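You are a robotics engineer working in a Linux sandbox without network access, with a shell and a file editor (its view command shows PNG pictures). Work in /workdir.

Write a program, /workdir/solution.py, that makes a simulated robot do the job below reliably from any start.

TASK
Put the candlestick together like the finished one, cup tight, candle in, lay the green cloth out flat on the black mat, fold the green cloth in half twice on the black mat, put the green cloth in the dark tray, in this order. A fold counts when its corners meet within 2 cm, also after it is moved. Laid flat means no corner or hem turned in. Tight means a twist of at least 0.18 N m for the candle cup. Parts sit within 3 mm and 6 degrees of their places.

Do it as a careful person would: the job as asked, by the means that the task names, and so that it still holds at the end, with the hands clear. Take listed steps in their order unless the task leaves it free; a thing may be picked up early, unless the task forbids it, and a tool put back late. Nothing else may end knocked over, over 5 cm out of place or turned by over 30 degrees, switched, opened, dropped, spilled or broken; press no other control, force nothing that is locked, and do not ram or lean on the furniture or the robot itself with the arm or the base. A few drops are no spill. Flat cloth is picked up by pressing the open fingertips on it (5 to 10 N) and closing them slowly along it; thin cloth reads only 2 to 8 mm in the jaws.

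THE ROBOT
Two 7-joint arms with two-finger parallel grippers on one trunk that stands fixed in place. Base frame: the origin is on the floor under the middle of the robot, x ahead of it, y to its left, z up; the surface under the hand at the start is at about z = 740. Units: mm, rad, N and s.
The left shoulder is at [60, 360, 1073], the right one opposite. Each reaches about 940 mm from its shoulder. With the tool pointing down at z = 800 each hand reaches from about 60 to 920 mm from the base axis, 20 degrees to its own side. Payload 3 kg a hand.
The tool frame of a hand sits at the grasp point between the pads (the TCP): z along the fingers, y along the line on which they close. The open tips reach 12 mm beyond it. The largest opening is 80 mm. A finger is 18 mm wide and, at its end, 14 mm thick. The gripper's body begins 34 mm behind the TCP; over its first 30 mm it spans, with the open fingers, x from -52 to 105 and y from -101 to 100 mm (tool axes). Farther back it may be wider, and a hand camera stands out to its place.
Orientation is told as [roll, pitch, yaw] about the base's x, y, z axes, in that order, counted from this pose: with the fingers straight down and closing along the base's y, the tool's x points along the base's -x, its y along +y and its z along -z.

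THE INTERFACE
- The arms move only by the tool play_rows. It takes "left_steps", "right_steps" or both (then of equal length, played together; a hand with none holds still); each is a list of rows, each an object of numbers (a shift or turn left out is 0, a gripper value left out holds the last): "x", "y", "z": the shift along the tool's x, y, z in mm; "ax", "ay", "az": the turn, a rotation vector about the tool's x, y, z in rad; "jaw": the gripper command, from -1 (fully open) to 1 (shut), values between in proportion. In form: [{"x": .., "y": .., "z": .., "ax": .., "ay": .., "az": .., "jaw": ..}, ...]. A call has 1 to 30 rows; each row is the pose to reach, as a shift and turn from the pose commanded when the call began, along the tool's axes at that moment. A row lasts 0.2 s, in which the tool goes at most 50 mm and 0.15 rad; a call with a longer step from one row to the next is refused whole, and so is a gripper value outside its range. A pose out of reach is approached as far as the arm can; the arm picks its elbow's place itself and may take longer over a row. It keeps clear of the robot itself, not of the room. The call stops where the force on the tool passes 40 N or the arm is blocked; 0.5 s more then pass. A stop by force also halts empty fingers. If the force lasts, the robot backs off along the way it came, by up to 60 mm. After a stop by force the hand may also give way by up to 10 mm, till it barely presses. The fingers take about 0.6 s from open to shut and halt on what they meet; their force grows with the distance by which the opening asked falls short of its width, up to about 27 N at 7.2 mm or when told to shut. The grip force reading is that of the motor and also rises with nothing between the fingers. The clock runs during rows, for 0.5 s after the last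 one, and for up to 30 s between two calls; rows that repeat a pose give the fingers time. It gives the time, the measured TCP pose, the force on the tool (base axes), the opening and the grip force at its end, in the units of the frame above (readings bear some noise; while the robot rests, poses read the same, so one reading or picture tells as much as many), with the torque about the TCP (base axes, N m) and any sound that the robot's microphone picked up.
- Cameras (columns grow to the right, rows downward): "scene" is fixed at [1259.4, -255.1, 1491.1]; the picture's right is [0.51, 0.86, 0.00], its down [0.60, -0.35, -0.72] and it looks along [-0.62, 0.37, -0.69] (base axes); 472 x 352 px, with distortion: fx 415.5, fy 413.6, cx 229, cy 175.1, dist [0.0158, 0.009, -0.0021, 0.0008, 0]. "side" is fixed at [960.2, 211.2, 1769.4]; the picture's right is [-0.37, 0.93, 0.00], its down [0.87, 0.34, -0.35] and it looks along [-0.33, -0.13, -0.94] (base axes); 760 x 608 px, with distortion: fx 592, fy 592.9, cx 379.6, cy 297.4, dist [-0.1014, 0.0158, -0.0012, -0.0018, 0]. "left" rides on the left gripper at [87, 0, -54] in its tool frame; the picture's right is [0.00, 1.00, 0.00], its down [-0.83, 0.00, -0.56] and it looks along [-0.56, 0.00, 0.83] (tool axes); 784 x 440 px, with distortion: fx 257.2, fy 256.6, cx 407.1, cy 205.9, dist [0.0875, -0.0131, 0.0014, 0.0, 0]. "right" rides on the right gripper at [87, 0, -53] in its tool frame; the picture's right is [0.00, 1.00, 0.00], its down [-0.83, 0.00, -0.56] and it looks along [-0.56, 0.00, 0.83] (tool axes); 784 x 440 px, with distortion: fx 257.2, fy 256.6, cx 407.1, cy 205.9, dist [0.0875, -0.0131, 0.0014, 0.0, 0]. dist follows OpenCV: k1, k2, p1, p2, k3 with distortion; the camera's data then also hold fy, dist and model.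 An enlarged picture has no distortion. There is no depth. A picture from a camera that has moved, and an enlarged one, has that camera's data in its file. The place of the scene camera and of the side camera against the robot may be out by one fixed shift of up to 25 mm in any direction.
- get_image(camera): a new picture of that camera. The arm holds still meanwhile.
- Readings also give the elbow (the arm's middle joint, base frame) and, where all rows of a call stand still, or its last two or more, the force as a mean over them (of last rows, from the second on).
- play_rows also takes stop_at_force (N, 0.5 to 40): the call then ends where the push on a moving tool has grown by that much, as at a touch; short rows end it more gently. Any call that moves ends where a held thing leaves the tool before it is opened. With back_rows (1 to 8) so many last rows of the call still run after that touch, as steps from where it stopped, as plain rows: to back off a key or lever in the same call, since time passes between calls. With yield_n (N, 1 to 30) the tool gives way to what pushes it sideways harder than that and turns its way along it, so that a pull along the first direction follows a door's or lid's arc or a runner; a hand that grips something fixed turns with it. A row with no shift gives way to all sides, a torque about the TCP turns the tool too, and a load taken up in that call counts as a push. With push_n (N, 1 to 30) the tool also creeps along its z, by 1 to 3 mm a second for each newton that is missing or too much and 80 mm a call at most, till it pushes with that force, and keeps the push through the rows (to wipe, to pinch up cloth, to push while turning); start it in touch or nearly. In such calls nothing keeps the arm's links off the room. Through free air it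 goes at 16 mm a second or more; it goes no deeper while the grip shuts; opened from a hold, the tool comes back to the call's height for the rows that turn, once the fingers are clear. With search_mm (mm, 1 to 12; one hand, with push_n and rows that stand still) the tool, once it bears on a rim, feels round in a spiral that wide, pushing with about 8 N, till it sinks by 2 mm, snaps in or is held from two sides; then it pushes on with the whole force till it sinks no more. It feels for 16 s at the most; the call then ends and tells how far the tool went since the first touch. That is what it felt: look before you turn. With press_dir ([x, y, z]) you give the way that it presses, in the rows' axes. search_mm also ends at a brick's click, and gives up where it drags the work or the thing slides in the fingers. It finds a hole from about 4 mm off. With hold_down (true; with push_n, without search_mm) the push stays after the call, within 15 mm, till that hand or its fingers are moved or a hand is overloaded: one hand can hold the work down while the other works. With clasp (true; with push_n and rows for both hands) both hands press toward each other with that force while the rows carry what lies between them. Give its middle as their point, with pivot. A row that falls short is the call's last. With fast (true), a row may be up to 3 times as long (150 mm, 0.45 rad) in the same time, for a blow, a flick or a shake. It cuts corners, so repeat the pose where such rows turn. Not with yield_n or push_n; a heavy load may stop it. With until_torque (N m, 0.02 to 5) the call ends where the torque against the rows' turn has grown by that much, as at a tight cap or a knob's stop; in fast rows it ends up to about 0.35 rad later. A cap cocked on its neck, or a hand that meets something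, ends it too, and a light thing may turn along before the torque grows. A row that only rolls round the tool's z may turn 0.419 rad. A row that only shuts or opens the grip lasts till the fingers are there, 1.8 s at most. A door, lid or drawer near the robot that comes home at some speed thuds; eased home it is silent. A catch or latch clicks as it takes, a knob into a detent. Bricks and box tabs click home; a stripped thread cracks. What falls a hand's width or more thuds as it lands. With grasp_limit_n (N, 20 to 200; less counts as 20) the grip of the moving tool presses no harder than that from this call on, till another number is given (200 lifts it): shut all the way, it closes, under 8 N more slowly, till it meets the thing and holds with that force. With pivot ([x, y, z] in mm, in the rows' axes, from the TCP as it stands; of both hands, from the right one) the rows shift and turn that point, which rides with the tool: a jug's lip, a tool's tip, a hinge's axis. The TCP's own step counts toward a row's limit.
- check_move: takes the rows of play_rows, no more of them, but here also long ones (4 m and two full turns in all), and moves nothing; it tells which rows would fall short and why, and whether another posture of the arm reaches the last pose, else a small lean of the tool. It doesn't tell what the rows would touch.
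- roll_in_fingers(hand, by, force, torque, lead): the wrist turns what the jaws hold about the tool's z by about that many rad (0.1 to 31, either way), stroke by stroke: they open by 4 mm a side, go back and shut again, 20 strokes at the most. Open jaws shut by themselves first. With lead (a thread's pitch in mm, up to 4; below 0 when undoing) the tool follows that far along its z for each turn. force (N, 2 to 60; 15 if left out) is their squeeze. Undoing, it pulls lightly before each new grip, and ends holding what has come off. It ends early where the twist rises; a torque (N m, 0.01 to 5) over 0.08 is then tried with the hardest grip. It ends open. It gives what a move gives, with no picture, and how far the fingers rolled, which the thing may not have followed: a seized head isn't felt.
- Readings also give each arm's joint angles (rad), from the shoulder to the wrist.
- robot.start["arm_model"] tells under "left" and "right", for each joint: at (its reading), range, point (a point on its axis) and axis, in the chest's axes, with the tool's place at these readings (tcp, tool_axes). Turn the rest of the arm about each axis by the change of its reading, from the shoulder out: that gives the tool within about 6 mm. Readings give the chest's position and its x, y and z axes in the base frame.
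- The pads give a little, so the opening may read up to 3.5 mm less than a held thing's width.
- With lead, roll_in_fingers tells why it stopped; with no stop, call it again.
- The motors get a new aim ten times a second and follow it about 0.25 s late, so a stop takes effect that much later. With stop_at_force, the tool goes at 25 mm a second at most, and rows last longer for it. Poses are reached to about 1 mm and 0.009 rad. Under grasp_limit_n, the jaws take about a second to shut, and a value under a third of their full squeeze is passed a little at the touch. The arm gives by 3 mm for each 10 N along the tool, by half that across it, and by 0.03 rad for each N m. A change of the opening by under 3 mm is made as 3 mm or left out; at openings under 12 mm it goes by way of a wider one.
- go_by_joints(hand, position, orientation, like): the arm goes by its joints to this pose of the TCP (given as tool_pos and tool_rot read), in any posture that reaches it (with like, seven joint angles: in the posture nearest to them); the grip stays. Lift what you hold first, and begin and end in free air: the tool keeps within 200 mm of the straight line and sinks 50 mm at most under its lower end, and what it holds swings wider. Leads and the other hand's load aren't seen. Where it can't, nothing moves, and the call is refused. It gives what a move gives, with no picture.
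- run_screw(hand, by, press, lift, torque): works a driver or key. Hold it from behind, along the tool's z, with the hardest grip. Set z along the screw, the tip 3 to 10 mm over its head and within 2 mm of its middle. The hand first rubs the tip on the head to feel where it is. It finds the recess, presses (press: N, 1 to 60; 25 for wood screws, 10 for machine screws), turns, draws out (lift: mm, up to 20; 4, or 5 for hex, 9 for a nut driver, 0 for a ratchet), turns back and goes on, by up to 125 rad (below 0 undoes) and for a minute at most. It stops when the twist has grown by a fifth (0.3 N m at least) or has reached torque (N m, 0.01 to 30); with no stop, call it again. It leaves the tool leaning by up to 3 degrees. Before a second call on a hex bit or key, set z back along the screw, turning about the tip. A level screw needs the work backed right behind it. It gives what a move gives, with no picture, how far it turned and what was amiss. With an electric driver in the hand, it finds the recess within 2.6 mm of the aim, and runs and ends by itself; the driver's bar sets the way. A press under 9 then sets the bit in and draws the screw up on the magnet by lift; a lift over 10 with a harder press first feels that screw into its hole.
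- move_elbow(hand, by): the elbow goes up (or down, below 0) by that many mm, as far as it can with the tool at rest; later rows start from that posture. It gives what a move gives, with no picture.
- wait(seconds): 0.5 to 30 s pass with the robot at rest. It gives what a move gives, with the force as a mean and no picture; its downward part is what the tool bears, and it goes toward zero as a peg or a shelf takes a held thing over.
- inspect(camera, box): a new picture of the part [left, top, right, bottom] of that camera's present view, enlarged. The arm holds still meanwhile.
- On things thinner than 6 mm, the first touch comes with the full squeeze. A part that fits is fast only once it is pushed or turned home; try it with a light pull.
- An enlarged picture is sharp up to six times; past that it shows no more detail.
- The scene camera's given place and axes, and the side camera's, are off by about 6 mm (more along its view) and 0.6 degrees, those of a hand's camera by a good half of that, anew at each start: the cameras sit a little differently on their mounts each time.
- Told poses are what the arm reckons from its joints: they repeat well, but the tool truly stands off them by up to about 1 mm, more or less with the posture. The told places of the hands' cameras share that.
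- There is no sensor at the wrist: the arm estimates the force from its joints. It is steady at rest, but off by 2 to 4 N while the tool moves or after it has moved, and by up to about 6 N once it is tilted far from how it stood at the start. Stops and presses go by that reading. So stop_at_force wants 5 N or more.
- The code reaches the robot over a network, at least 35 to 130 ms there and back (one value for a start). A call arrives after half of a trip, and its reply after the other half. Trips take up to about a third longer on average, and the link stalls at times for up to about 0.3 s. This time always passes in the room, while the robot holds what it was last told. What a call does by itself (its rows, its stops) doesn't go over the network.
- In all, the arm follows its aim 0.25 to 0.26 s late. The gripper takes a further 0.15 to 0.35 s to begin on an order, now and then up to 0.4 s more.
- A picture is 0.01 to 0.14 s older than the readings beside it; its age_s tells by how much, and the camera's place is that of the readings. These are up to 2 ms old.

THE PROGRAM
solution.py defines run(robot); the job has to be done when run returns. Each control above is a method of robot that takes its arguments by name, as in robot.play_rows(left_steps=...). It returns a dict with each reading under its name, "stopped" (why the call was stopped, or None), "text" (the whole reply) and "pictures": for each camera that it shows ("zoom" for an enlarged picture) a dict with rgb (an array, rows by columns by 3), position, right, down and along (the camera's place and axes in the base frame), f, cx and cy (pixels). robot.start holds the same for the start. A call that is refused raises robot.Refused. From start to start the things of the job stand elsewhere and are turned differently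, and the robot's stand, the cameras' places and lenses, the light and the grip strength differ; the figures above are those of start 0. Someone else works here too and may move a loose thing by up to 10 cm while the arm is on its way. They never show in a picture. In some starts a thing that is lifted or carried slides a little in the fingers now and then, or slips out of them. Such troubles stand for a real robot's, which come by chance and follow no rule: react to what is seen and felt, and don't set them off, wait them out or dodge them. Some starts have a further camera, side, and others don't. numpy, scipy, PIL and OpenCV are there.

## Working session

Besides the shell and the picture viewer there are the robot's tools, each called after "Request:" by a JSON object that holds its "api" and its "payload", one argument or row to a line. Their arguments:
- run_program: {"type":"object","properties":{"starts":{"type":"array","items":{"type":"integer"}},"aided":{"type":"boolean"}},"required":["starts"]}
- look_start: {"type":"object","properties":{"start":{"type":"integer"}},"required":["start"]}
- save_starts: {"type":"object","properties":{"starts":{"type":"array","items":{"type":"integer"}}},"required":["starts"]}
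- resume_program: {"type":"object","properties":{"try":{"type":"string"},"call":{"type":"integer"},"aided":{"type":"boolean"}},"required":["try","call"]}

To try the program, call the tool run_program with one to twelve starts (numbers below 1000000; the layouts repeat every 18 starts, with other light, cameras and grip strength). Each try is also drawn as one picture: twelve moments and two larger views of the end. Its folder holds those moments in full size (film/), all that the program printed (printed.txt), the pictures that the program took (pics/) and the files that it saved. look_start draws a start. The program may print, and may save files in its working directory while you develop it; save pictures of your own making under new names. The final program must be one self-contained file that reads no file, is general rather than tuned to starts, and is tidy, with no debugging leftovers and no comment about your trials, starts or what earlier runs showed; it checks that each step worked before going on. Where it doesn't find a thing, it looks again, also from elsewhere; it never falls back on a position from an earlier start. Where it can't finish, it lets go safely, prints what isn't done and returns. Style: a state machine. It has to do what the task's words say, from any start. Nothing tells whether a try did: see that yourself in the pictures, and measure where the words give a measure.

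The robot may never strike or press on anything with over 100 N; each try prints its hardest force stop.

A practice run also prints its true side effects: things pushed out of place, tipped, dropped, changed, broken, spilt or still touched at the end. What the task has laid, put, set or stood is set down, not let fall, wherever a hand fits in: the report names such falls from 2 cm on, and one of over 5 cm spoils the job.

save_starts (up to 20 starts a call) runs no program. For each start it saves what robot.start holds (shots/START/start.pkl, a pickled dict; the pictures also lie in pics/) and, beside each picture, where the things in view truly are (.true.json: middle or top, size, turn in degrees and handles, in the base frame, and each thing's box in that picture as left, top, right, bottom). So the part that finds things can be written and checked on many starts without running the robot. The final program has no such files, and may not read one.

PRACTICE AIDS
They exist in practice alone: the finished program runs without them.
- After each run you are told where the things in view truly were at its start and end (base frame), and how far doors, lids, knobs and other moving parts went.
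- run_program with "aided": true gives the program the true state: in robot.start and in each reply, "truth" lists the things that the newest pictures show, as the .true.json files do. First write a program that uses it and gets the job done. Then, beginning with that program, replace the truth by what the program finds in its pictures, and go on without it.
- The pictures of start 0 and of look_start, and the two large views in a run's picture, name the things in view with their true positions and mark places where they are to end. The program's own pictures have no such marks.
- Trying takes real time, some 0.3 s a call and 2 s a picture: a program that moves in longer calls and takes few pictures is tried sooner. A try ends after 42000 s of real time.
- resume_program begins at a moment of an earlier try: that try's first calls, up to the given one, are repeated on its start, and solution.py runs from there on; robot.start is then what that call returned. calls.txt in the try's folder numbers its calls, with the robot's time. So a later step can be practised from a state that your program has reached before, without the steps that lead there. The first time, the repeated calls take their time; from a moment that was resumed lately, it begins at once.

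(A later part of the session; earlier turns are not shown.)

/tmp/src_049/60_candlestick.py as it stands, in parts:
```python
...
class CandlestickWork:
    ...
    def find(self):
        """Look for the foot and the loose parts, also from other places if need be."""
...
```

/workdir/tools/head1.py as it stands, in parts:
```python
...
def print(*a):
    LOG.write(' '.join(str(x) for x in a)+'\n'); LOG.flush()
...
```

```bash
cd /workdir; python - <<'E'
import re
L=open('runs/049_start93/log.txt',errors='ignore').read().split('\n')
def short(l):
    m=re.match(r'\s+#(\d+) (\w+)',l)
    if not m: return l[:60] if l.startswith(('STATE','SETB')) else None
    s=f'#{m[1]} {m[2]} '
    for h,p,r,J in re.findall(r'\|(\w) n\d+ (\[.*?\]) (\[.*?\]) .*?J(\[.*?\])',l): s+=f'{h} {p} {r} J{J}  '
    if m[2]=='go_by_joints': s+=l[20:330]
    return s+l[l.find('>>'):][:110] if '>>' in l else s
for a,b in((660,682),(893,914)):
    on=False
    for l in L:
        m=re.match(r'\s+#(\d+) ',l)
        if m: on=a<=int(m[1])<=b
        if on and short(l): print(short(l))
    print()
E
grep -ac go_by_joints runs/049*/log.txt | tr '\n' ' '; grep -a "would meet the other arm" runs/04[89]*/log.txt | grep -a play_rows | cut -c1-60
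```

```text
#660 play_rows l [825.7, 294.2, 782.8] [0.002, 0.0, -2.454] J[-0.08, 1.12, 0.26]  
#661 play_rows l [825.0, 293.4, 764.2] [0.002, -0.002, -2.454] J[-0.07, 1.16, 0.26]  
#662 play_rows l [824.9, 293.5, 764.2] [0.002, -0.002, -2.454] J[-0.07, 1.15, 0.26]  
#663 play_rows l [825.3, 293.7, 819.3] [0.002, -0.002, -2.454] J[-0.08, 1.05, 0.27]  
#664 play_rows l [824.8, 293.5, 1059.9] [0.002, -0.002, -2.454] J[-0.07, 0.85, 0.31]  
STATE judge_open_cloth t 1220.4 rt 5705
#665 play_rows l [529.5, 497.9, 1059.9] [0.003, 0.002, -2.456] J[-0.5, -0.17, 0.21]  
#666 play_rows r [685.2, 189.4, 1057.6] [-0.002, 0.398, 3.14] J[0.6, 0.92, 0.37]  
#667 inspect 
STATE spread t 1225.4 rt 5714
#668 check_move >> every row is in reach
#669 play_rows r [672.8, 182.4, 1059.0] [0.024, -0.224, 0.602] J[0.63, 0.88, 0.19]  
#670 play_rows l [832.9, 265.9, 1058.9] [0.002, 0.045, -3.08] J[2.82, -1.12, -1.94]  
#671 play_rows l [530.1, 497.7, 1060.0] [0.0, 0.01, -3.066] J[1.27, -0.95, -1.27]  
#672 play_rows l [489.5, 498.6, 1149.8] [-0.006, 0.001, -3.066] J[1.15, -0.97, -1.04]  
#673 go_by_joints {'hand': 'left', 'position': [489.5, 498.6, 1149.8], 'orientation': [-0.006, 0.001, -3.066], 'like': [0.0, 0.0, 0.0, 2.162, -0.796, 1.606, -2.712]} t=1239.6 rt=5741
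#674 play_rows l [529.9, 499.3, 1060.4] [-0.002, -0.004, -3.059] J[0.46, -0.21, -0.72]  
#675 play_rows l [832.7, 265.3, 1059.3] [0.002, 0.043, -3.077] J[2.8, -1.17, -1.81]  
#676 play_rows l [833.3, 265.7, 768.1] [0.002, 0.003, -3.082] J[2.76, -1.52, -1.96]  r [672.6, 181.6, 768.5] [0.0, -0.15, 0.601] J[0.66, 1.29, 0.14]  
#677 play_rows l [832.6, 266.0, 759.0] [0.002, 0.003, -3.08] J[2.77, -1.54, -1.97]  r [673.9, 181.6, 759.9] [0.0, -0.152, 0.601] J[0.66, 1.32, 0.14]  
#678 play_rows l [833.9, 266.4, 757.3] [-0.003, 0.0, -3.075] J[2.79, -1.55, -1.97]  r [674.8, 182.9, 757.3] [0.002, -0.15, 0.599] J[0.67, 1.36, 0.14]  
#679 play_rows l [833.9, 266.5, 757.3] [-0.003, 0.0, -3.075] J[2.79, -1.55, -1.97]  r [674.8, 183.0, 757.3] [0.0, -0.15, 0.599] J[0.67, 1.36, 0.14]  
#680 play_rows l [833.3, 266.0, 777.7] [-0.004, -0.004, -3.077] J[2.77, -1.51, -1.96]  r [674.1, 181.7, 777.5] [0.002, -0.148, 0.599] J[0.66, 1.28, 0.14]  
#681 play_rows l [831.2, 264.4, 912.2] [0.002, 0.003, -3.082] J[2.69, -1.43, -1.68]  r [673.4, 182.2, 886.2] [0.013, -0.131, 0.597] J[0.65, 1.09, 0.16]  >> right hand out of reach, approached as far as the arm can: row 4 (row 4: the arm would meet the other arm; 
SETBACK spread the hands were stopped while they carried the
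STATE put_cloth_down t 1254.8 rt 5820
#682 play_rows l [831.9, 264.9, 955.7] [0.002, 0.003, -3.081] J[2.71, -1.38, -1.66]  r [673.8, 182.2, 928.8] [0.013, -0.131, 0.597] J[0.65, 1.04, 0.16]  

#893 play_rows l [529.3, 499.5, 1060.6] [-0.002, -0.007, -3.065] J[0.06, -0.17, -0.34]  
STATE fold_second t 1700.3 rt 7944
#894 play_rows r [542.0, 29.1, 1060.0] [0.002, -0.002, 0.032] J[0.03, 0.29, 0.72]  
#895 play_rows r [542.0, 178.6, 797.6] [-0.005, -0.522, 0.033] J[0.58, 0.86, 0.34]  
#896 play_rows l [737.3, 185.5, 1057.2] [-0.002, -0.005, -3.108] J[0.3, 0.49, -0.07]  
#897 play_rows l [736.7, 186.4, 766.9] [0.0, -0.004, -3.108] J[0.31, 0.89, -0.07]  
#898 play_rows l [737.0, 186.1, 758.8] [0.0, -0.004, -3.108] J[0.3, 0.9, -0.06]  
#899 play_rows l [737.7, 185.7, 756.5] [0.0, 0.001, -3.114] J[0.3, 0.91, -0.06]  
#900 play_rows l [737.7, 185.7, 756.5] [0.0, 0.001, -3.114] J[0.3, 0.91, -0.06]  
#901 play_rows l [736.5, 186.1, 763.7] [-0.002, -0.002, -3.113] J[0.3, 0.89, -0.06]  
#902 play_rows l [736.7, 184.3, 795.8] [-0.004, -0.101, -3.116] J[0.28, 0.87, -0.04]  
#903 check_move >> every row is in reach
#904 play_rows r [637.0, 182.2, 799.8] [-0.004, -0.522, 0.033] J[0.54, 1.04, 0.35]  
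#905 play_rows r [636.6, 182.9, 761.4] [-0.004, -0.52, 0.033] J[0.56, 1.12, 0.32]  
#906 play_rows r [636.6, 182.7, 762.1] [-0.004, -0.52, 0.033] J[0.56, 1.12, 0.32]  
#907 play_rows r [636.6, 182.7, 762.1] [-0.004, -0.52, 0.033] J[0.56, 1.12, 0.32]  
#908 play_rows r [636.5, 182.7, 762.0] [-0.004, -0.52, 0.033] J[0.56, 1.12, 0.32]  
#909 play_rows l [736.5, 184.5, 807.7] [-0.004, -0.101, -3.116] J[0.28, 0.85, -0.04]  
#910 play_rows r [636.7, 182.8, 762.2] [-0.004, -0.522, 0.033] J[0.56, 1.12, 0.32]  
#911 play_rows r [636.7, 182.8, 762.2] [-0.004, -0.522, 0.033] J[0.56, 1.12, 0.32]  
#912 play_rows l [742.1, 185.8, 921.7] [-0.002, -0.101, -3.107] J[0.4, 0.7, -0.21]  r [631.1, 181.3, 921.0] [0.005, -0.517, 0.03] J[0.47, 0.82, 0.45]  
#913 play_rows l [737.1, 185.5, 922.4] [-0.003, -0.098, -3.08] J[0.41, 0.68, -0.22]  r [623.2, 173.8, 922.5] [0.009, -0.511, 0.096] J[0.78, 0.71, 0.0]  >> left hand out of reach, approached as far as the arm can: row 1 (row 1: the arm would meet the other arm; s
SETBACK fold_second the hands were stopped while they carrie
STATE put_cloth_down t 1748.8 rt 8314
#914 play_rows l [737.2, 186.0, 941.4] [-0.005, -0.098, -3.08] J[-0.03, 0.68, 0.36]  r [623.7, 173.6, 942.2] [0.007, -0.51, 0.096] J[0.78, 0.68, 0.01]  

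runs/049_start84/log.txt:10 runs/049_start85/log.txt:3 runs/049_start86/log.txt:7 runs/049_start87/log.txt:1 runs/049_start88/log.txt:2 runs/049_start89/log.txt:3 runs/049_start90/log.txt:2 runs/049_start91/log.txt:0 runs/049_start92/log.txt:1 runs/049_start93/log.txt:14 runs/049_start94/log.txt:2 runs/049_start95/log.txt:2 runs/048_start75/log.txt:  #1257 play_rows {} t=2488.9 rt=11
runs/048_start80/log.txt:  #738 play_rows {} t=1333.5 rt=537
runs/048_start82/log.txt:  #675 play_rows {} t=1216.3 rt=514
runs/049_start86/log.txt:  #431 play_rows {} t=708.8 rt=2935
runs/049_start93/log.txt:  #681 play_rows {} t=1254.8 rt=582
runs/049_start93/log.txt:  #913 play_rows {} t=1748.8 rt=831
```

```bash
cd /workdir; wc -l src/*.py; cat src/00_head.py src/10_geometry.py src/20_arms.py
```

```text
    46 src/00_head.py
   299 src/10_geometry.py
   207 src/20_arms.py
   301 src/30_table.py
   214 src/40_parts.py
   231 src/50_bench.py
   563 src/60_candlestick.py
   572 src/70_cloth.py
   263 src/90_job.py
  2696 total
"""Put a candlestick together, then spread, fold and put away a cloth.

Lengths are in mm, angles in rad, all in the robot's base frame.  The file holds, in this order: poses and
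cameras, the arms, seeing the table, keeping clear of things, the candlestick, the cloth, and the state machine.
"""
import collections
import contextlib
import dataclasses
import enum
import functools
import itertools
import math
from dataclasses import dataclass

import cv2
import numpy as np
from scipy import ndimage
from scipy.optimize import least_squares, linear_sum_assignment
from scipy.spatial import ConvexHull, KDTree
from scipy.spatial.transform import Rotation
from scipy.stats import siegelslopes

HANDS = ("left", "right")
SHOULDER = {"left": np.array([60.0, 360.0, 1073.0]), "right": np.array([60.0, -360.0, 1073.0])}
YAW_RANGE = {"left": (-3.35, 1.80), "right": (-1.80, 3.35)}  # about the way from the shoulder to the hand
ARM_SPAN = 719.0  # shoulder to wrist, stretched out
UPPER_ARM, FOREARM = 327.0, 393.0
WRIST_BACK, WRIST_ASIDE = 207.0, 88.0  # the wrist joint, from the TCP
TIP = 12.0  # the fingertips reach this far beyond the TCP
TABLE_GUESS = 740.0
MAT_THICKNESS = 2.0
TRAY_RIM, TRAY_FLOOR = 25.0, 5.0
CLOTH_SIDE, STRIPE_PITCH, STRIPE_WIDTH = 292.0, 48.7, 9.5
UP = np.array([0.0, 0.0, 1.0])
SQUARE = np.array([[-1.0, -1.0, 0.0], [1.0, -1.0, 0.0], [1.0, 1.0, 0.0], [-1.0, 1.0, 0.0]])
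FINGERS_DOWN = np.diag([-1.0, 1.0, -1.0])


class Setback(Exception):
    """A step did not work; the state machine looks again and tries anew."""


class Misfold(Setback):
    """The cloth's layers do not lie as they should, which another fold would only hide."""


# ---------------------------------------------------------------------------------------------------------------
# Poses and cameras
# ---------------------------------------------------------------------------------------------------------------

def norm(v):
    return float(np.linalg.norm(v))


def unit(v):
    return np.asarray(v, float) / max(norm(v), 1e-9)


def way(angle):
    return np.array([math.cos(angle), math.sin(angle)])


def angle_of(v):
    return math.atan2(v[1], v[0])


def wrap(angle, period=2 * math.pi):
    return (angle + period / 2) % period - period / 2


def left_of(v):
    return np.array([-v[1], v[0]])


def at(xy, z):
    """Points of the plane, put at a height."""
    xy = np.asarray(xy, float)[..., :2]
    return np.concatenate([xy, np.broadcast_to(np.asarray(z, float)[..., None], xy.shape[:-1] + (1,))], -1)


def lean_turn(lean):
    return Rotation.from_rotvec([lean[1], -lean[0], 0.0]).as_matrix()


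class Pose:
    """A tool pose: the TCP, the yaw (not wrapped) and the lean, a level vector toward which the fingers point."""

    def __init__(self, point, yaw=0.0, lean=(0.0, 0.0)):
        self.point = np.array(point, float)
        self.yaw = float(yaw)
        self.lean = np.array(lean, float)
        self.axes = lean_turn(self.lean) @ Rotation.from_euler("z", self.yaw).as_matrix() @ FINGERS_DOWN

    @classmethod
    def from_axes(cls, point, axes, yaw_near):
        lean = unit(axes[:2, 2]) * math.atan2(norm(axes[:2, 2]), -axes[2, 2])
        upright = lean_turn(lean).T @ axes @ FINGERS_DOWN
        return cls(point, yaw_near + wrap(angle_of(upright[:2, 0]) - yaw_near), lean)

    def to(self, point):
        return Pose(point, self.yaw, self.lean)

    def moved(self, shift):
        return self.to(self.point + shift)

    def at_height(self, z):
        return self.to(at(self.point, z))

    def turned(self, angle):
        return Pose(self.point, self.yaw + angle, self.lean)

    def swung(self, angle):
        """Turned about the vertical, lean and all."""
        return Pose(self.point, self.yaw + angle, norm(self.lean) * way(angle_of(self.lean) + angle))

    def blend(self, other, share):
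        pairs = ((self.point, other.point), (self.yaw, other.yaw), (self.lean, other.lean))
        return Pose(*(a + share * (b - a) for a, b in pairs))

    def angle_to(self, other):
        return abs(other.yaw - self.yaw) + norm(other.lean - self.lean)

    def place(self, points):
        """Tool coordinates to base coordinates."""
        return self.point + np.asarray(points) @ self.axes.T


def heading(hand, point):
    return angle_of(np.asarray(point)[:2] - SHOULDER[hand][:2])


def wrist_of(hand, pose):
    along = pose.axes[:, 2]
    back = pose.point - WRIST_BACK * along
    home = SHOULDER[hand] - back
    return back + WRIST_ASIDE * unit(home - (home @ along) * along)


def reach_left(hand, pose):
    """How much farther the arm could stretch in this pose."""
    return ARM_SPAN - norm(wrist_of(hand, pose) - SHOULDER[hand])


def yaw_allowed(hand, pose):
    low, high = YAW_RANGE[hand]
    return low <= pose.yaw - heading(hand, pose.point) <= high


def drawn_in(hand, pose, spare=4.0):
    """The pose, moved level toward the shoulder as far as the reach demands."""
    inward = at(-3.0 * way(heading(hand, pose.point)), 0.0)
    nearer = (pose.moved(count * inward) for count in range(100))
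    return next((pose for pose in nearer if reach_left(hand, pose) >= spare), pose)


def within_reach(hand, point, yaw, spare=8.0, most=0.7):
    """The pose at this point that leans outward no more than the reach demands, or None."""
    for tilt in np.arange(0.0, most + 1e-6, 0.025):
        pose = Pose(point, yaw, tilt * way(heading(hand, point)))
        if reach_left(hand, pose) >= spare:
            return pose
    return None


class View:
    """A picture with the camera that took it."""

    def __init__(self, picture, camera, gains=1.0):
        self.camera = camera
        self.rgb = np.ascontiguousarray(np.minimum(np.round(picture["rgb"] * np.float32(gains)), 255), np.uint8)
        self.told_position = np.array(picture["position"], float)
        told = np.array([picture["right"], picture["down"], picture["along"]], float).T
        self.told_axes = Rotation.from_matrix(told).as_matrix()
        self.focal = np.array([picture["f"], picture.get("fy", picture["f"])], float)
        self.middle = np.array([picture["cx"], picture["cy"]], float)
        self.dist = np.array(picture.get("dist", np.zeros(5)), float)
        self.size = np.array(self.rgb.shape[1::-1])
        self.hidden = np.zeros(self.rgb.shape[:2], np.uint8)
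        self.correct(np.zeros(6))

    def hsv(self):
        """Hue (degrees, red in the middle of -60 to 300), saturation and value of each pixel."""
        smooth = cv2.GaussianBlur(self.rgb.astype(np.float32) / 255, (0, 0), 0.8)
        hue, saturation, value = cv2.split(cv2.cvtColor(smooth, cv2.COLOR_RGB2HSV))
        return (hue + 60) % 360 - 60, saturation, value

    def tint(self):
        """Green over red, blue over green and the green itself, each as a share of the table top's."""
        red, green, blue = cv2.split(cv2.GaussianBlur(self.rgb.astype(np.float32), (0, 0), 0.7) + 2.0)
        maps = green / red, blue / green, green
        wood = (np.abs(maps[0] - 0.87) < 0.1) & (np.abs(maps[1] - 0.76) < 0.14) & (red > 60)
        usual = [np.median(values[wood]) for values in maps] if wood.mean() > 0.05 else (0.87, 0.76, 120.0)
        return tuple(values / level for values, level in zip(maps, usual))

    def paint(self, mask, points, value=1):
        """Draw a convex solid into a mask of this picture."""
        pixels = self.project(points)
        pixels = pixels[pixels[:, 0] > -1e4]
        if len(pixels) > 2:
            cv2.fillConvexPoly(mask, cv2.convexHull(np.round(pixels * 16).astype(np.int32)), value, shift=4)
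        return mask

    def white_balance(self, solids):
        """The gains that take the camera's colour cast off these white solids."""
        mask = np.zeros_like(self.hidden)
        for points in solids:
            self.paint(mask, points)
        colours = self.rgb[cv2.erode(mask, np.ones((9, 9), np.uint8)) > 0] + 2.0
        lit = colours[(colours[:, 1] > np.percentile(colours[:, 1], 30)) & (colours.max(1) < 250)]
        return np.clip(np.median(lit[:, 1:2] / lit, 0), 0.8, 1.25) if len(lit) > 500 else np.ones(3)

    def correct(self, error):
        """Allow for the camera's seat on its mount: a shift and a turn, in the camera's axes."""
        self.position = self.told_position + self.told_axes @ error[:3]
        self.axes = self.told_axes @ Rotation.from_rotvec(error[3:]).as_matrix()
        return self

    def project(self, points):
        """Pixels of points; those behind or far beside the camera land outside the picture."""
        local = (np.asarray(points, float) - self.position) @ self.axes
        depth = np.maximum(local[..., 2], 1e-3)
        x, y = local[..., 0] / depth, local[..., 1] / depth
        r2 = x * x + y * y
        k1, k2, p1, p2, k3 = self.dist
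        gain = 1 + r2 * (k1 + r2 * (k2 + r2 * k3))
        bent = np.stack([x * gain + 2 * p1 * x * y + p2 * (r2 + 2 * x * x),
                         y * gain + p1 * (r2 + 2 * y * y) + 2 * p2 * x * y], -1)
        return np.where((r2 < 4.0)[..., None], bent * self.focal + self.middle, -1e4)

    def sees(self, points, border=2.0):
        """Which points lie in the picture and not behind a hand."""
        pixels = self.project(points)
        inside = np.all((pixels >= border) & (pixels <= self.size - 1 - border), -1)
        index = np.clip(pixels, 0, self.size - 1).astype(int)
        return inside & (self.hidden[index[..., 1], index[..., 0]] == 0)

    def on_plane(self, pixels, z):
        """Where the rays through these pixels meet the level plane at z."""
        flat = (np.asarray(pixels, float).reshape(-1, 1, 2) - self.middle) / self.focal
        flat = cv2.undistortPoints(flat, np.eye(3), self.dist).reshape(-1, 2)
        rays = at(flat, 1.0) @ self.axes.T
        return self.position + rays * ((z - self.position[2]) / np.minimum(rays[:, 2], -1e-3))[:, None]

    def sample(self, points, image=None):
        """The picture's values (or those of a map made from it) at a 2-D array of points."""
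        pixels = self.project(points).astype(np.float32)
        image = self.rgb if image is None else np.asarray(image, np.float32)
        return cv2.remap(image, pixels[..., 0], pixels[..., 1], cv2.INTER_LINEAR)


class Grid:
    """A patch of the table as an array: rows along x, columns along y."""

    def __init__(self, low, high, cell):
        self.low, self.cell = np.array(low, float), cell
        steps = [np.arange(a, b, cell) for a, b in zip(low, high)]
        self.xy = np.stack(np.meshgrid(*steps, indexing="ij"), -1)
        self.shape = self.xy.shape[:2]

    def lookup(self, array, points, outside=0):
        index = np.round((np.asarray(points)[..., :2] - self.low) / self.cell).astype(int)
        inside = np.all((index >= 0) & (index < self.shape), -1)
        index = np.clip(index, 0, np.array(self.shape) - 1)
        return np.where(inside, array[index[..., 0], index[..., 1]], outside)

    def outline(self, mask):
        """The points round the largest patch of a mask, anticlockwise from above."""
        contours, _ = cv2.findContours(mask.astype(np.uint8), cv2.RETR_EXTERNAL, cv2.CHAIN_APPROX_NONE)
        contour = max(contours, key=cv2.contourArea)[:, 0, ::-1].astype(np.float32)
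        turning = 1 if cv2.contourArea(contour, oriented=True) > 0 else -1
        return self.low + contour[::turning].astype(float) * self.cell


@dataclass
class Rectangle:
    """A level rectangle whose first axis is the one nearest to the base's x."""
    centre: np.ndarray
    size: np.ndarray
    yaw: float

    @classmethod
    def around(cls, points):
        centre, size, degrees = cv2.minAreaRect(np.asarray(points, np.float32))
        yaw = wrap(math.radians(degrees), math.pi / 2)
        swapped = abs(wrap(math.radians(degrees) - yaw, math.pi)) > 1.0
        return cls(np.array(centre), np.array(size[::-1] if swapped else size), yaw)

    @property
    def axes(self):
        return np.array([way(self.yaw), left_of(way(self.yaw))])

    def place(self, local):
        return self.centre + np.asarray(local, float) @ self.axes

    def local(self, points):
        return (np.asarray(points, float)[..., :2] - self.centre) @ self.axes.T

    def corners(self):
        """Near right, far right, far left, near left."""
        return self.place(np.array([[-1, -1], [1, -1], [1, 1], [-1, 1]]) * self.size / 2)

    def outside(self, points):
        """How far points lie outside (below 0: inside)."""
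        return np.max(np.abs(self.local(points)) - self.size / 2, -1)


def box_corners(x, y, z):
    return np.array(list(itertools.product(x, y, z)), float)


def hand_solids(opening):
    """A hand as convex solids, each given by its corners in the tool frame; the fingers come first."""
    half = opening / 2
    finger = np.r_[box_corners((-10, 10), (half, half + 14), (-8, TIP)),
                   box_corners((-11, 11), (half + 4, half + 29), (-34, -24))]
    ring = np.array([way(angle) for angle in np.linspace(0, 2 * math.pi, 10, endpoint=False)])
    return [finger, finger * [1, -1, 1],
            box_corners((-22, 22), (-101, 101), (-100, -34)),
            box_corners((-52, -22), (-16, 16), (-78, -43)),
            box_corners((72, 105), (-15, 15), (-78, -44)),
            box_corners((22, 80), (-8, 8), (-100, -72)),
            box_corners((-25, 25), (0, 92), (-145, -110)),
            np.r_[at(46 * ring, -100), at(55 * ring, -210)]]


@functools.cache
def hand_skin(opening):
    """Points all over each solid of a hand."""
    return [filled(corners, 9.0) for corners in hand_solids(opening)]


def filled(corners, spacing):
    """Points all over a convex solid."""
    hull = ConvexHull(corners)
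    points = [corners]
    for a, b, c in corners[hull.simplices]:
        count = math.ceil(max(norm(b - a), norm(c - a), norm(c - b)) / spacing)
        shares = np.array([(i, j) for i in range(count + 1) for j in range(count + 1 - i)]) / count
        points.append(a + shares @ np.array([b - a, c - a]))
    points = np.concatenate(points)
    return points[np.unique(np.round(points / (0.7 * spacing)), axis=0, return_index=True)[1]]


# ---------------------------------------------------------------------------------------------------------------
# The arms
# ---------------------------------------------------------------------------------------------------------------

class Arms:
    """Moves the hands through poses given in the base frame, and takes pictures."""

    ROWS_PER_CALL = 30
    TURN_PER_ROW = 0.135
    ROLL_PER_ROW = 0.38

    def __init__(self, robot):
        self.robot = robot
        self.reading = robot.start
        self.fell_short = False
        self.camera_error = {hand: np.zeros(6) for hand in HANDS}
        self.aim = {hand: self.pose(hand) for hand in HANDS}
        self.unsure = dict.fromkeys(HANDS, False)
        self.gains = {}
        for hand in HANDS:
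            fingers = [self.pose(hand).place(corners) for corners in hand_solids(self.width(hand))[:2]]
            self.gains[hand] = View(robot.start["pictures"][hand], hand).white_balance(fingers)

    def pose(self, hand):
        """The measured pose; the last joint tells how far the wrist is wound up."""
        point = self.reading[hand + "_tool_pos"]
        axes = Rotation.from_euler("xyz", self.reading[hand + "_tool_rot"]).as_matrix() @ FINGERS_DOWN
        wound = self.reading[hand + "_joint angles"][6]
        return Pose.from_axes(point, axes, heading(hand, point) + (wound if hand == "left" else -wound))

    def width(self, hand):
        return self.reading[hand + "_width"]

    def thickness(self, hand):
        """Of soft things in the jaws, as it would read without the squeeze."""
        return self.width(hand) + 0.03 * self.reading[hand + "_gripper_force"]

    def force(self, hand):
        return np.array(self.reading[hand + "_ft_force"], float)

    def twist(self, hand):
        return self.reading[hand + "_torque"][2]

    def row(self, hand, pose, width):
        start = self.aim[hand]
        shift = start.axes.T @ (pose.point - start.point)
        turn = Rotation.from_matrix(start.axes.T @ pose.axes).as_rotvec()
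        if norm(pose.lean - start.lean) < 1e-9:
            turn = np.array([0.0, 0.0, start.yaw - pose.yaw])
        elif abs(pose.yaw - start.yaw) > math.pi:
            turn *= 1 - 2 * math.pi / norm(turn)
        row = dict(zip(("x", "y", "z", "ax", "ay", "az"), map(float, np.r_[shift, turn])))
        if width is not None:
            row["jaw"] = float(np.clip(1 - width / 40, -1, 1))
        return row

    def play(self, poses, widths=None, **options):
        """One call: for each hand a list of poses, one to a row, and maybe one of openings.  Tells why it stopped."""
        steps = {hand + "_steps": [self.row(hand, pose, widths[hand][i] if widths else None)
                                   for i, pose in enumerate(rows)] for hand, rows in poses.items()}
        before = dict(self.aim)
        self.reading = self.robot.play_rows(**steps, **options)
        stopped = self.reading["stopped"]
        self.fell_short = "out of reach" in self.reading["text"]
        for hand, rows in poses.items():
            self.track_aim(hand, [before[hand]] + rows, stopped, "push_n" in options)
        return stopped

    def track_aim(self, hand, rows, stopped, pushed):
        """Rows count from the commanded pose, which is not told: follow it from the rows and the readings.

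        A push leaves it deeper than the hand is; by how much shows after the next move through free air."""
        measured = self.pose(hand)
        free = norm(self.force(hand)) < 7.0
        if stopped or pushed or self.fell_short:
            self.aim[hand], self.unsure[hand] = measured, pushed and not stopped
        elif self.unsure[hand] and free and norm(rows[-1].point - rows[0].point) > 10.0:
            self.aim[hand], self.unsure[hand] = measured, False
        else:
            astray = norm(measured.point - rows[-1].point) > 4.0 or rows[-1].angle_to(measured) > 0.05
            self.aim[hand] = rows[-1].blend(measured, free * (0.6 if astray else 0.25))

    def follow(self, paths, step=40.0, width=None, rest=0, **options):
        """Go through waypoints, both hands in step.  Tells why it stopped, or None."""
        rows = {hand: [] for hand in paths}
        here = {hand: self.aim[hand] for hand in paths}
        for leg in zip(*paths.values()):
            goals = dict(zip(paths, leg))
            count = max(self.rows_needed(here[hand], goals[hand], step) for hand in paths)
            for hand in paths:
                rows[hand] += [here[hand].blend(goals[hand], (i + 1) / count) for i in range(count)]
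            here = goals
        rows = {hand: poses + poses[-1:] * rest for hand, poses in rows.items()}
        total = len(next(iter(rows.values())))
        first = 0
        while first < total:
            last = self.end_of_call(rows, first, total)
            part = {hand: poses[first:last] for hand, poses in rows.items()}
            widths = None if width is None else {hand: [width] * (last - first) for hand in paths}
            if any(self.rows_needed(self.aim[hand], part[hand][0], 46.0, 0.148) > 1 for hand in paths):
                stopped = self.follow({hand: part[hand][:1] for hand in paths}, min(step, 30.0), width, **options)
                last = first + 1
            else:
                stopped = self.play(part, widths, **options)
            if stopped:
                return stopped
            first = last
        return None

    def rows_needed(self, start, goal, step, turn=TURN_PER_ROW):
        only_rolls = norm(goal.point - start.point) < 1e-6 and norm(goal.lean - start.lean) < 1e-9
        turns = start.angle_to(goal) / (self.ROLL_PER_ROW + 1e-6 if only_rolls else turn)
        return max(1, math.ceil(max(norm(goal.point - start.point) / step, turns) - 1e-6))

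    def end_of_call(self, rows, first, total):
        """A call takes 30 rows and well under half a turn."""
        last = first + 1
        while last < min(total, first + self.ROWS_PER_CALL) and all(
                self.aim[hand].angle_to(poses[last]) < 2.9 for hand, poses in rows.items()):
            last += 1
        return last

    def can_follow(self, paths):
        """Whether the robot reckons that it can go through these waypoints."""
        rows = {hand: [] for hand in paths}
        here = {hand: self.aim[hand] for hand in paths}
        for leg in zip(*paths.values()):
            goals = dict(zip(paths, leg))
            count = max(self.rows_needed(here[hand], goals[hand], 600.0, 1.2) for hand in paths)
            for hand in paths:
                rows[hand] += [self.row(hand, here[hand].blend(goals[hand], (i + 1) / count), None)
                               for i in range(count)]
            here = goals
        try:
            reply = self.robot.check_move(**{hand + "_steps": steps for hand, steps in rows.items()})
        except self.robot.Refused:
            return False
        return "would fall short" not in reply["text"]

    def move(self, hand, *poses, **options):
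        return self.follow({hand: poses}, **options)

    def roll(self, hand, angle, per_row=ROLL_PER_ROW, **options):
        """Turn a hand about its own axis, in one call."""
        count = max(1, math.ceil(abs(angle) / per_row))
        return self.play({hand: [self.aim[hand].turned(angle * (k + 1) / count) for k in range(count)]}, **options)

    def centre(self, hand, offset, xy):
        """Bring a point that rides with the tool over a place, going by the readings."""
        for _ in range(3):
            miss = xy - self.pose(hand).place(offset)[:2]
            if norm(miss) > 0.45:
                self.move(hand, self.aim[hand].moved(at(0.85 * miss, 0.0)))

    def jaws(self, width, *hands, **options):
        """Open or shut the jaws; a call that ends early, as when soft things give, is repeated."""
        for _ in range(4):
            if not self.play({hand: [self.aim[hand]] for hand in hands}, {hand: [width] for hand in hands}, **options):
                return

    def wound_up(self, hand):
        """The shoulder's first and third joint may creep round against each other, fastest if the second is negative."""
        first, second, third = self.reading[hand + "_joint angles"][:3]
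        return max(abs(first), abs(third)) > (1.6 if second > 0.0 else 0.85)

    def unwind(self, hand):
        """Take up the present pose anew, with the shoulder's joints in the middle of their ranges."""
        position, orientation, angles = (self.reading[hand + name] for name in ("_tool_pos", "_tool_rot", "_joint angles"))
        with contextlib.suppress(self.robot.Refused):
            self.reading = self.robot.go_by_joints(hand=hand, position=list(position), orientation=list(orientation),
                                                   like=[0.0, 0.0, 0.0, *angles[3:]])
        self.aim[hand] = self.pose(hand)

    def view(self, picture, camera):
        view = View(picture, camera, self.gains[camera]).correct(self.camera_error[camera])
        for hand in HANDS:
            solids = hand_skin(4 * round(self.width(hand) / 4))
            for points in solids[:3] if hand == camera else solids:
                view.paint(view.hidden, self.pose(hand).place(points))
        margin = 2 * int(view.focal[0] / 60) + 1
        view.hidden = cv2.dilate(view.hidden, np.ones((margin, margin), np.uint8))
        return view

    def look(self, camera):
        return self.view(self.robot.get_image(camera=camera)["pictures"][camera], camera)

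    def lens(self, hand):
        """The hand's camera as it stands now, without a new picture."""
        start = self.robot.start
        view = View(start["pictures"][hand], hand)
        axes = Rotation.from_euler("xyz", start[hand + "_tool_rot"]).as_matrix() @ FINGERS_DOWN
        pose = self.pose(hand)
        view.told_position = pose.place(axes.T @ (view.told_position - start[hand + "_tool_pos"]))
        view.told_axes = pose.axes @ axes.T @ view.told_axes
        return view.correct(self.camera_error[hand])

    def zoom(self, hand, points):
        """An enlarged picture from the hand's camera that takes in these points."""
        lens = self.lens(hand)
        pixels = np.clip(lens.project(points).reshape(-1, 2), 0, lens.size)
        low, high = pixels.min(0), pixels.max(0)
        size = lens.size * np.clip(np.max((high - low) / lens.size), 1 / 6, 0.95)
        corner = np.clip((low + high - size) / 2, 0, lens.size - size)
        box = [int(v) for v in np.r_[corner, corner + size]]
        return self.view(self.robot.inspect(camera=hand, box=box)["pictures"]["zoom"], hand)
```

```bash
cd /workdir; cat src/90_job.py; cat tools/build.py; cat tools/sub.py
```

```text
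# ---------------------------------------------------------------------------------------------------------------
# The state machine
# ---------------------------------------------------------------------------------------------------------------

class State(enum.IntEnum):
    SURVEY = enum.auto()
    STAND_FOOT = enum.auto()
    THREAD_PART = enum.auto()
    SET_ON_CUP = enum.auto()
    TIGHTEN_CUP = enum.auto()
    PUT_IN_CANDLE = enum.auto()
    JUDGE_CANDLESTICK = enum.auto()
    FIND_PARTS = enum.auto()  # after a setback with the candlestick
    JUDGE_OPEN_CLOTH = enum.auto()
    SPREAD = enum.auto()
    SMOOTH = enum.auto()
    FOLD_FIRST = enum.auto()
    JUDGE_STRIP = enum.auto()
    FOLD_SECOND = enum.auto()
    JUDGE_PACKET = enum.auto()
    STOW = enum.auto()
    UNFOLD = enum.auto()  # after a fold that is not good enough
    PUT_CLOTH_DOWN = enum.auto()  # after a setback with the cloth
    END = enum.auto()


class Job:
    """Each state is the method of its name: it does one step, checks it and tells the next state."""

    STEPS = BUILT, FLAT, FOLDED, STOWED = ("put the candlestick together", "lay the green cloth out flat",
                                           "fold the green cloth twice", "put the green cloth in the dark tray")
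    MOST_SETBACKS = 8  # of any one state, in a row
    MOST_FOLDS = 4  # tried on the cloth before it is laid out anew
    PATIENCE = 2700.0  # after so many seconds the cloth is put away as well as it comes
    TIME_LIMIT = 3300.0
    SIZES = ((292.0, 292.0), (150.0, 296.0), (151.5, 149.0))  # of the cloth's outline after no, one and two folds
    SLACK = (10.5, 13.0, 9.2)  # by how much each may be off
    SLACK_IN_TRAY = 14.0  # its wall may raise an edge
    ROUGHLY = 31.0  # so far off, it still is of that shape
    STANDING_UP = 11.0  # the most that a layer of the packet may show

    def __init__(self, robot):
        self.robot = robot
        self.bench = Bench(robot)
        self.stick = CandlestickWork(self.bench)
        self.cloth = ClothWork(self.bench)
        self.done = dict.fromkeys(self.STEPS, False)
        self.setbacks = collections.Counter()
        self.shape = None  # the cloth as last seen
        self.folds = 0
        self.folds_tried = 0
        self.strip_good = False
        self.stowed = False
        self.curled = []  # the corners that want smoothing
        self.smoothed = False
        self.near_misses = 0  # how often the cloth lay open but not quite flat

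    def run(self):
        state = State.SURVEY
        while state is not State.END and self.clock < self.TIME_LIMIT:
            state = self.attempt(state)
        self.let_go()
        if not all(self.done.values()):
            print("Not done as asked: " + "; ".join(step for step in self.STEPS if not self.done[step]) + ".")

    @property
    def clock(self):
        return self.bench.arms.reading["clock"]

    def attempt(self, state):
        """Run a state.  A refused move, or a picture that makes no sense, counts as a setback too."""
        try:
            if state not in (State.FIND_PARTS, State.PUT_CLOTH_DOWN):
                self.bench.unwind(*HANDS)
            following = getattr(self, state.name.lower())()
        except (Setback, self.robot.Refused, ValueError, IndexError) as trouble:
            print(f"{state.name}: {trouble}")
            self.setbacks[state] += 1
            if self.setbacks[state] > self.MOST_SETBACKS:
                return State.END
            if state is State.SURVEY:
                return state
            return State.FIND_PARTS if state <= State.FIND_PARTS else State.PUT_CLOTH_DOWN
        self.setbacks[state] = 0
        return following

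    def let_go(self):
        """Set down what is still held and take the hands clear."""
        if self.stick.held:
            self.attempt(State.FIND_PARTS)
        elif self.done[self.BUILT]:
            self.attempt(State.PUT_CLOTH_DOWN)
        with contextlib.suppress(self.robot.Refused):
            self.bench.park(*HANDS)

    # The candlestick ---------------------------------------------------------------------------------------------

    def survey(self):
        stances = self.bench.survey(20.0 * self.setbacks[State.SURVEY] * way(2.4 * self.setbacks[State.SURVEY]))
        for part, stance in stances.items():
            self.stick.note(part, stance.place, stance.lean)
        return State.STAND_FOOT

    def next_on_candlestick(self):
        stick = self.stick
        if not stick.foot_stands_clear():
            return State.STAND_FOOT
        if PAN not in stick.stack:
            return State.THREAD_PART
        if CUP not in stick.stack:
            return State.SET_ON_CUP
        if not stick.tight:
            return State.TIGHTEN_CUP
        return State.JUDGE_CANDLESTICK if CANDLE in stick.stack else State.PUT_IN_CANDLE

    def stand_foot(self):
        self.stick.stand_foot()
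        return self.next_on_candlestick()

    def thread_part(self):
        self.stick.thread(PARTS[1 + len(self.stick.stack)])
        return self.next_on_candlestick()

    def set_on_cup(self):
        self.stick.set_on_cup()
        return self.next_on_candlestick()

    def tighten_cup(self):
        self.stick.tighten_cup()
        return self.next_on_candlestick()

    def put_in_candle(self):
        self.stick.put_in_candle()
        return self.next_on_candlestick()

    def judge_candlestick(self):
        self.stick.check_candle()
        self.done[self.BUILT] = True
        return State.JUDGE_OPEN_CLOTH

    def find_parts(self):
        self.stick.put_back()
        self.bench.unwind(*HANDS)
        self.stick.find()
        return self.next_on_candlestick()

    # The cloth ---------------------------------------------------------------------------------------------------

    def judge_cloth(self):
        return (State.JUDGE_OPEN_CLOTH, State.JUDGE_STRIP, State.JUDGE_PACKET)[self.folds]

    def misfit(self):
        return self.shape.misfit(self.SIZES[self.folds])

    def lies_on(self, ground, margin):
        return ground.outside(self.shape.outline).max() < margin

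    def in_shape(self):
        return self.misfit() < self.ROUGHLY

    def on_mat(self):
        """A corner may stand out a little, and a little more once the cloth has been laid out several times."""
        return self.lies_on(self.bench.mat, 6.0 + 3.0 * min(self.near_misses, 3))

    def fold_came_about(self):
        """Whether the cloth has the area that it should after the last fold; if not, that fold does not count."""
        if self.shape.area < 1.6 * math.prod(self.SIZES[self.folds]):
            return True
        self.folds -= 1
        return False

    @property
    def patient(self):
        return self.clock < self.PATIENCE

    def judge_open_cloth(self):
        self.shape = self.cloth.look("right", self.bench.mat.centre, 430.0)
        if not self.in_shape() or self.folds_tried >= self.MOST_FOLDS:
            return State.SPREAD
        faults = self.shape.corner_faults()
        self.curled = np.flatnonzero(faults > 0.8 * self.SLACK[0])
        if self.on_mat() and len(self.curled) and not self.smoothed:
            return State.SMOOTH
        fault = max(faults.max(), 500.0 * (1.0 - self.shape.area / CLOTH_SIDE ** 2))
        self.done[self.FLAT] = self.on_mat() and fault < self.SLACK[0] + min(self.near_misses, 4)
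        if self.done[self.FLAT] or (self.on_mat() and not self.patient):
            return State.FOLD_FIRST
        self.near_misses += 1
        return State.SPREAD

    def spread(self):
        self.smoothed, self.folds_tried = False, 0
        self.cloth.open_further(self.shape)
        return State.JUDGE_OPEN_CLOTH

    def smooth(self):
        self.smoothed = True
        self.cloth.smooth(self.shape, self.curled, 2 ** self.folds)
        return self.judge_cloth()

    def fold(self, work):
        self.folds, self.folds_tried, self.smoothed = self.folds + 1, self.folds_tried + 1, False
        try:
            work(self.shape)
        except Misfold:
            self.folds_tried = self.MOST_FOLDS
            raise
        return self.judge_cloth()

    def fold_first(self):
        return self.fold(self.cloth.fold_first)

    def judge_strip(self):
        self.shape = self.cloth.look("left", self.bench.mat.centre + [-65.0, 0.0], 360.0)
        if not self.fold_came_about():
            return State.JUDGE_OPEN_CLOTH
        self.strip_good = self.misfit() < self.SLACK[1]
        usable = self.in_shape() and self.on_mat() and self.folds_tried < self.MOST_FOLDS
        if usable and (self.strip_good or not self.patient):
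            return State.FOLD_SECOND
        return State.UNFOLD

    def fold_second(self):
        return self.fold(self.cloth.fold_second)

    def judge_packet(self):
        bench = self.bench
        self.shape = self.cloth.look("left", bench.tray.centre if self.stowed else bench.mat.centre + [-60.0, 15.0], 290.0)
        if not self.stowed and not self.fold_came_about():
            return State.JUDGE_STRIP
        in_tray = self.lies_on(bench.tray, 3.0)
        good = self.strip_good and (self.misfit() < self.SLACK_IN_TRAY if self.stowed
                                    else self.misfit() < self.SLACK[2] and self.on_mat())
        if good and not self.stowed and self.cloth.standing_up(self.shape) > self.STANDING_UP:
            if not self.smoothed:
                self.curled = [0]
                return State.SMOOTH
            good = False
        self.done[self.FOLDED], self.done[self.STOWED] = good, in_tray
        if self.patient and (not good or (not in_tray and self.setbacks[State.STOW] > 2)):
            return State.UNFOLD
        return State.END if in_tray else State.STOW

    def stow(self):
        self.bench.check_tray()
        self.cloth.stow(self.shape)
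        self.stowed = True
        return State.JUDGE_PACKET

    def unfold(self):
        self.done.update(dict.fromkeys(self.STEPS[1:], False))
        self.folds, self.folds_tried, self.stowed, self.smoothed = 0, 0, False, False
        self.setbacks[State.STOW] = 0
        self.cloth.unfold(self.shape)
        return State.JUDGE_OPEN_CLOTH

    def put_cloth_down(self):
        self.cloth.put_down()
        return self.judge_cloth()


def run(robot):
    Job(robot).run()
import sys,glob
parts=sorted(glob.glob('/workdir/src/*.py'))+[f'/workdir/dev/{a}.py' for a in sys.argv[1:]]
s=''.join(open(p).read().rstrip('\n')+'\n\n\n' for p in parts).rstrip('\n')+'\n'
compile(s,'solution.py','exec')
open('/workdir/solution.py','w').write(s); print(len(s.split('\n')),'lines')

import symtable,builtins
_src=open('/workdir/solution.py').read(); _t=symtable.symtable(_src,'s','exec')
_top={s.get_name() for s in _t.get_symbols() if s.is_assigned() or s.is_imported() or s.is_namespace()}|set(dir(builtins))
def _walk(t):
    for s in t.get_symbols():
        if s.is_referenced() and s.is_global() and s.get_name() not in _top: print('UNDEFINED',s.get_name(),'in',t.get_name())
    for c in t.get_children(): _walk(c)
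_walk(_t)
if 'run' not in _top: print('NO run')
def sub(path, old, new):
    s=open(path).read(); assert s.count(old)==1, (path, s.count(old), old[:70])
    open(path,'w').write(s.replace(old,new))
def between(path, a, b, new):
    s=open(path).read(); i=s.index(a); j=s.index(b,i) if b else len(s)
    open(path,'w').write(s[:i]+new+s[j:])
```

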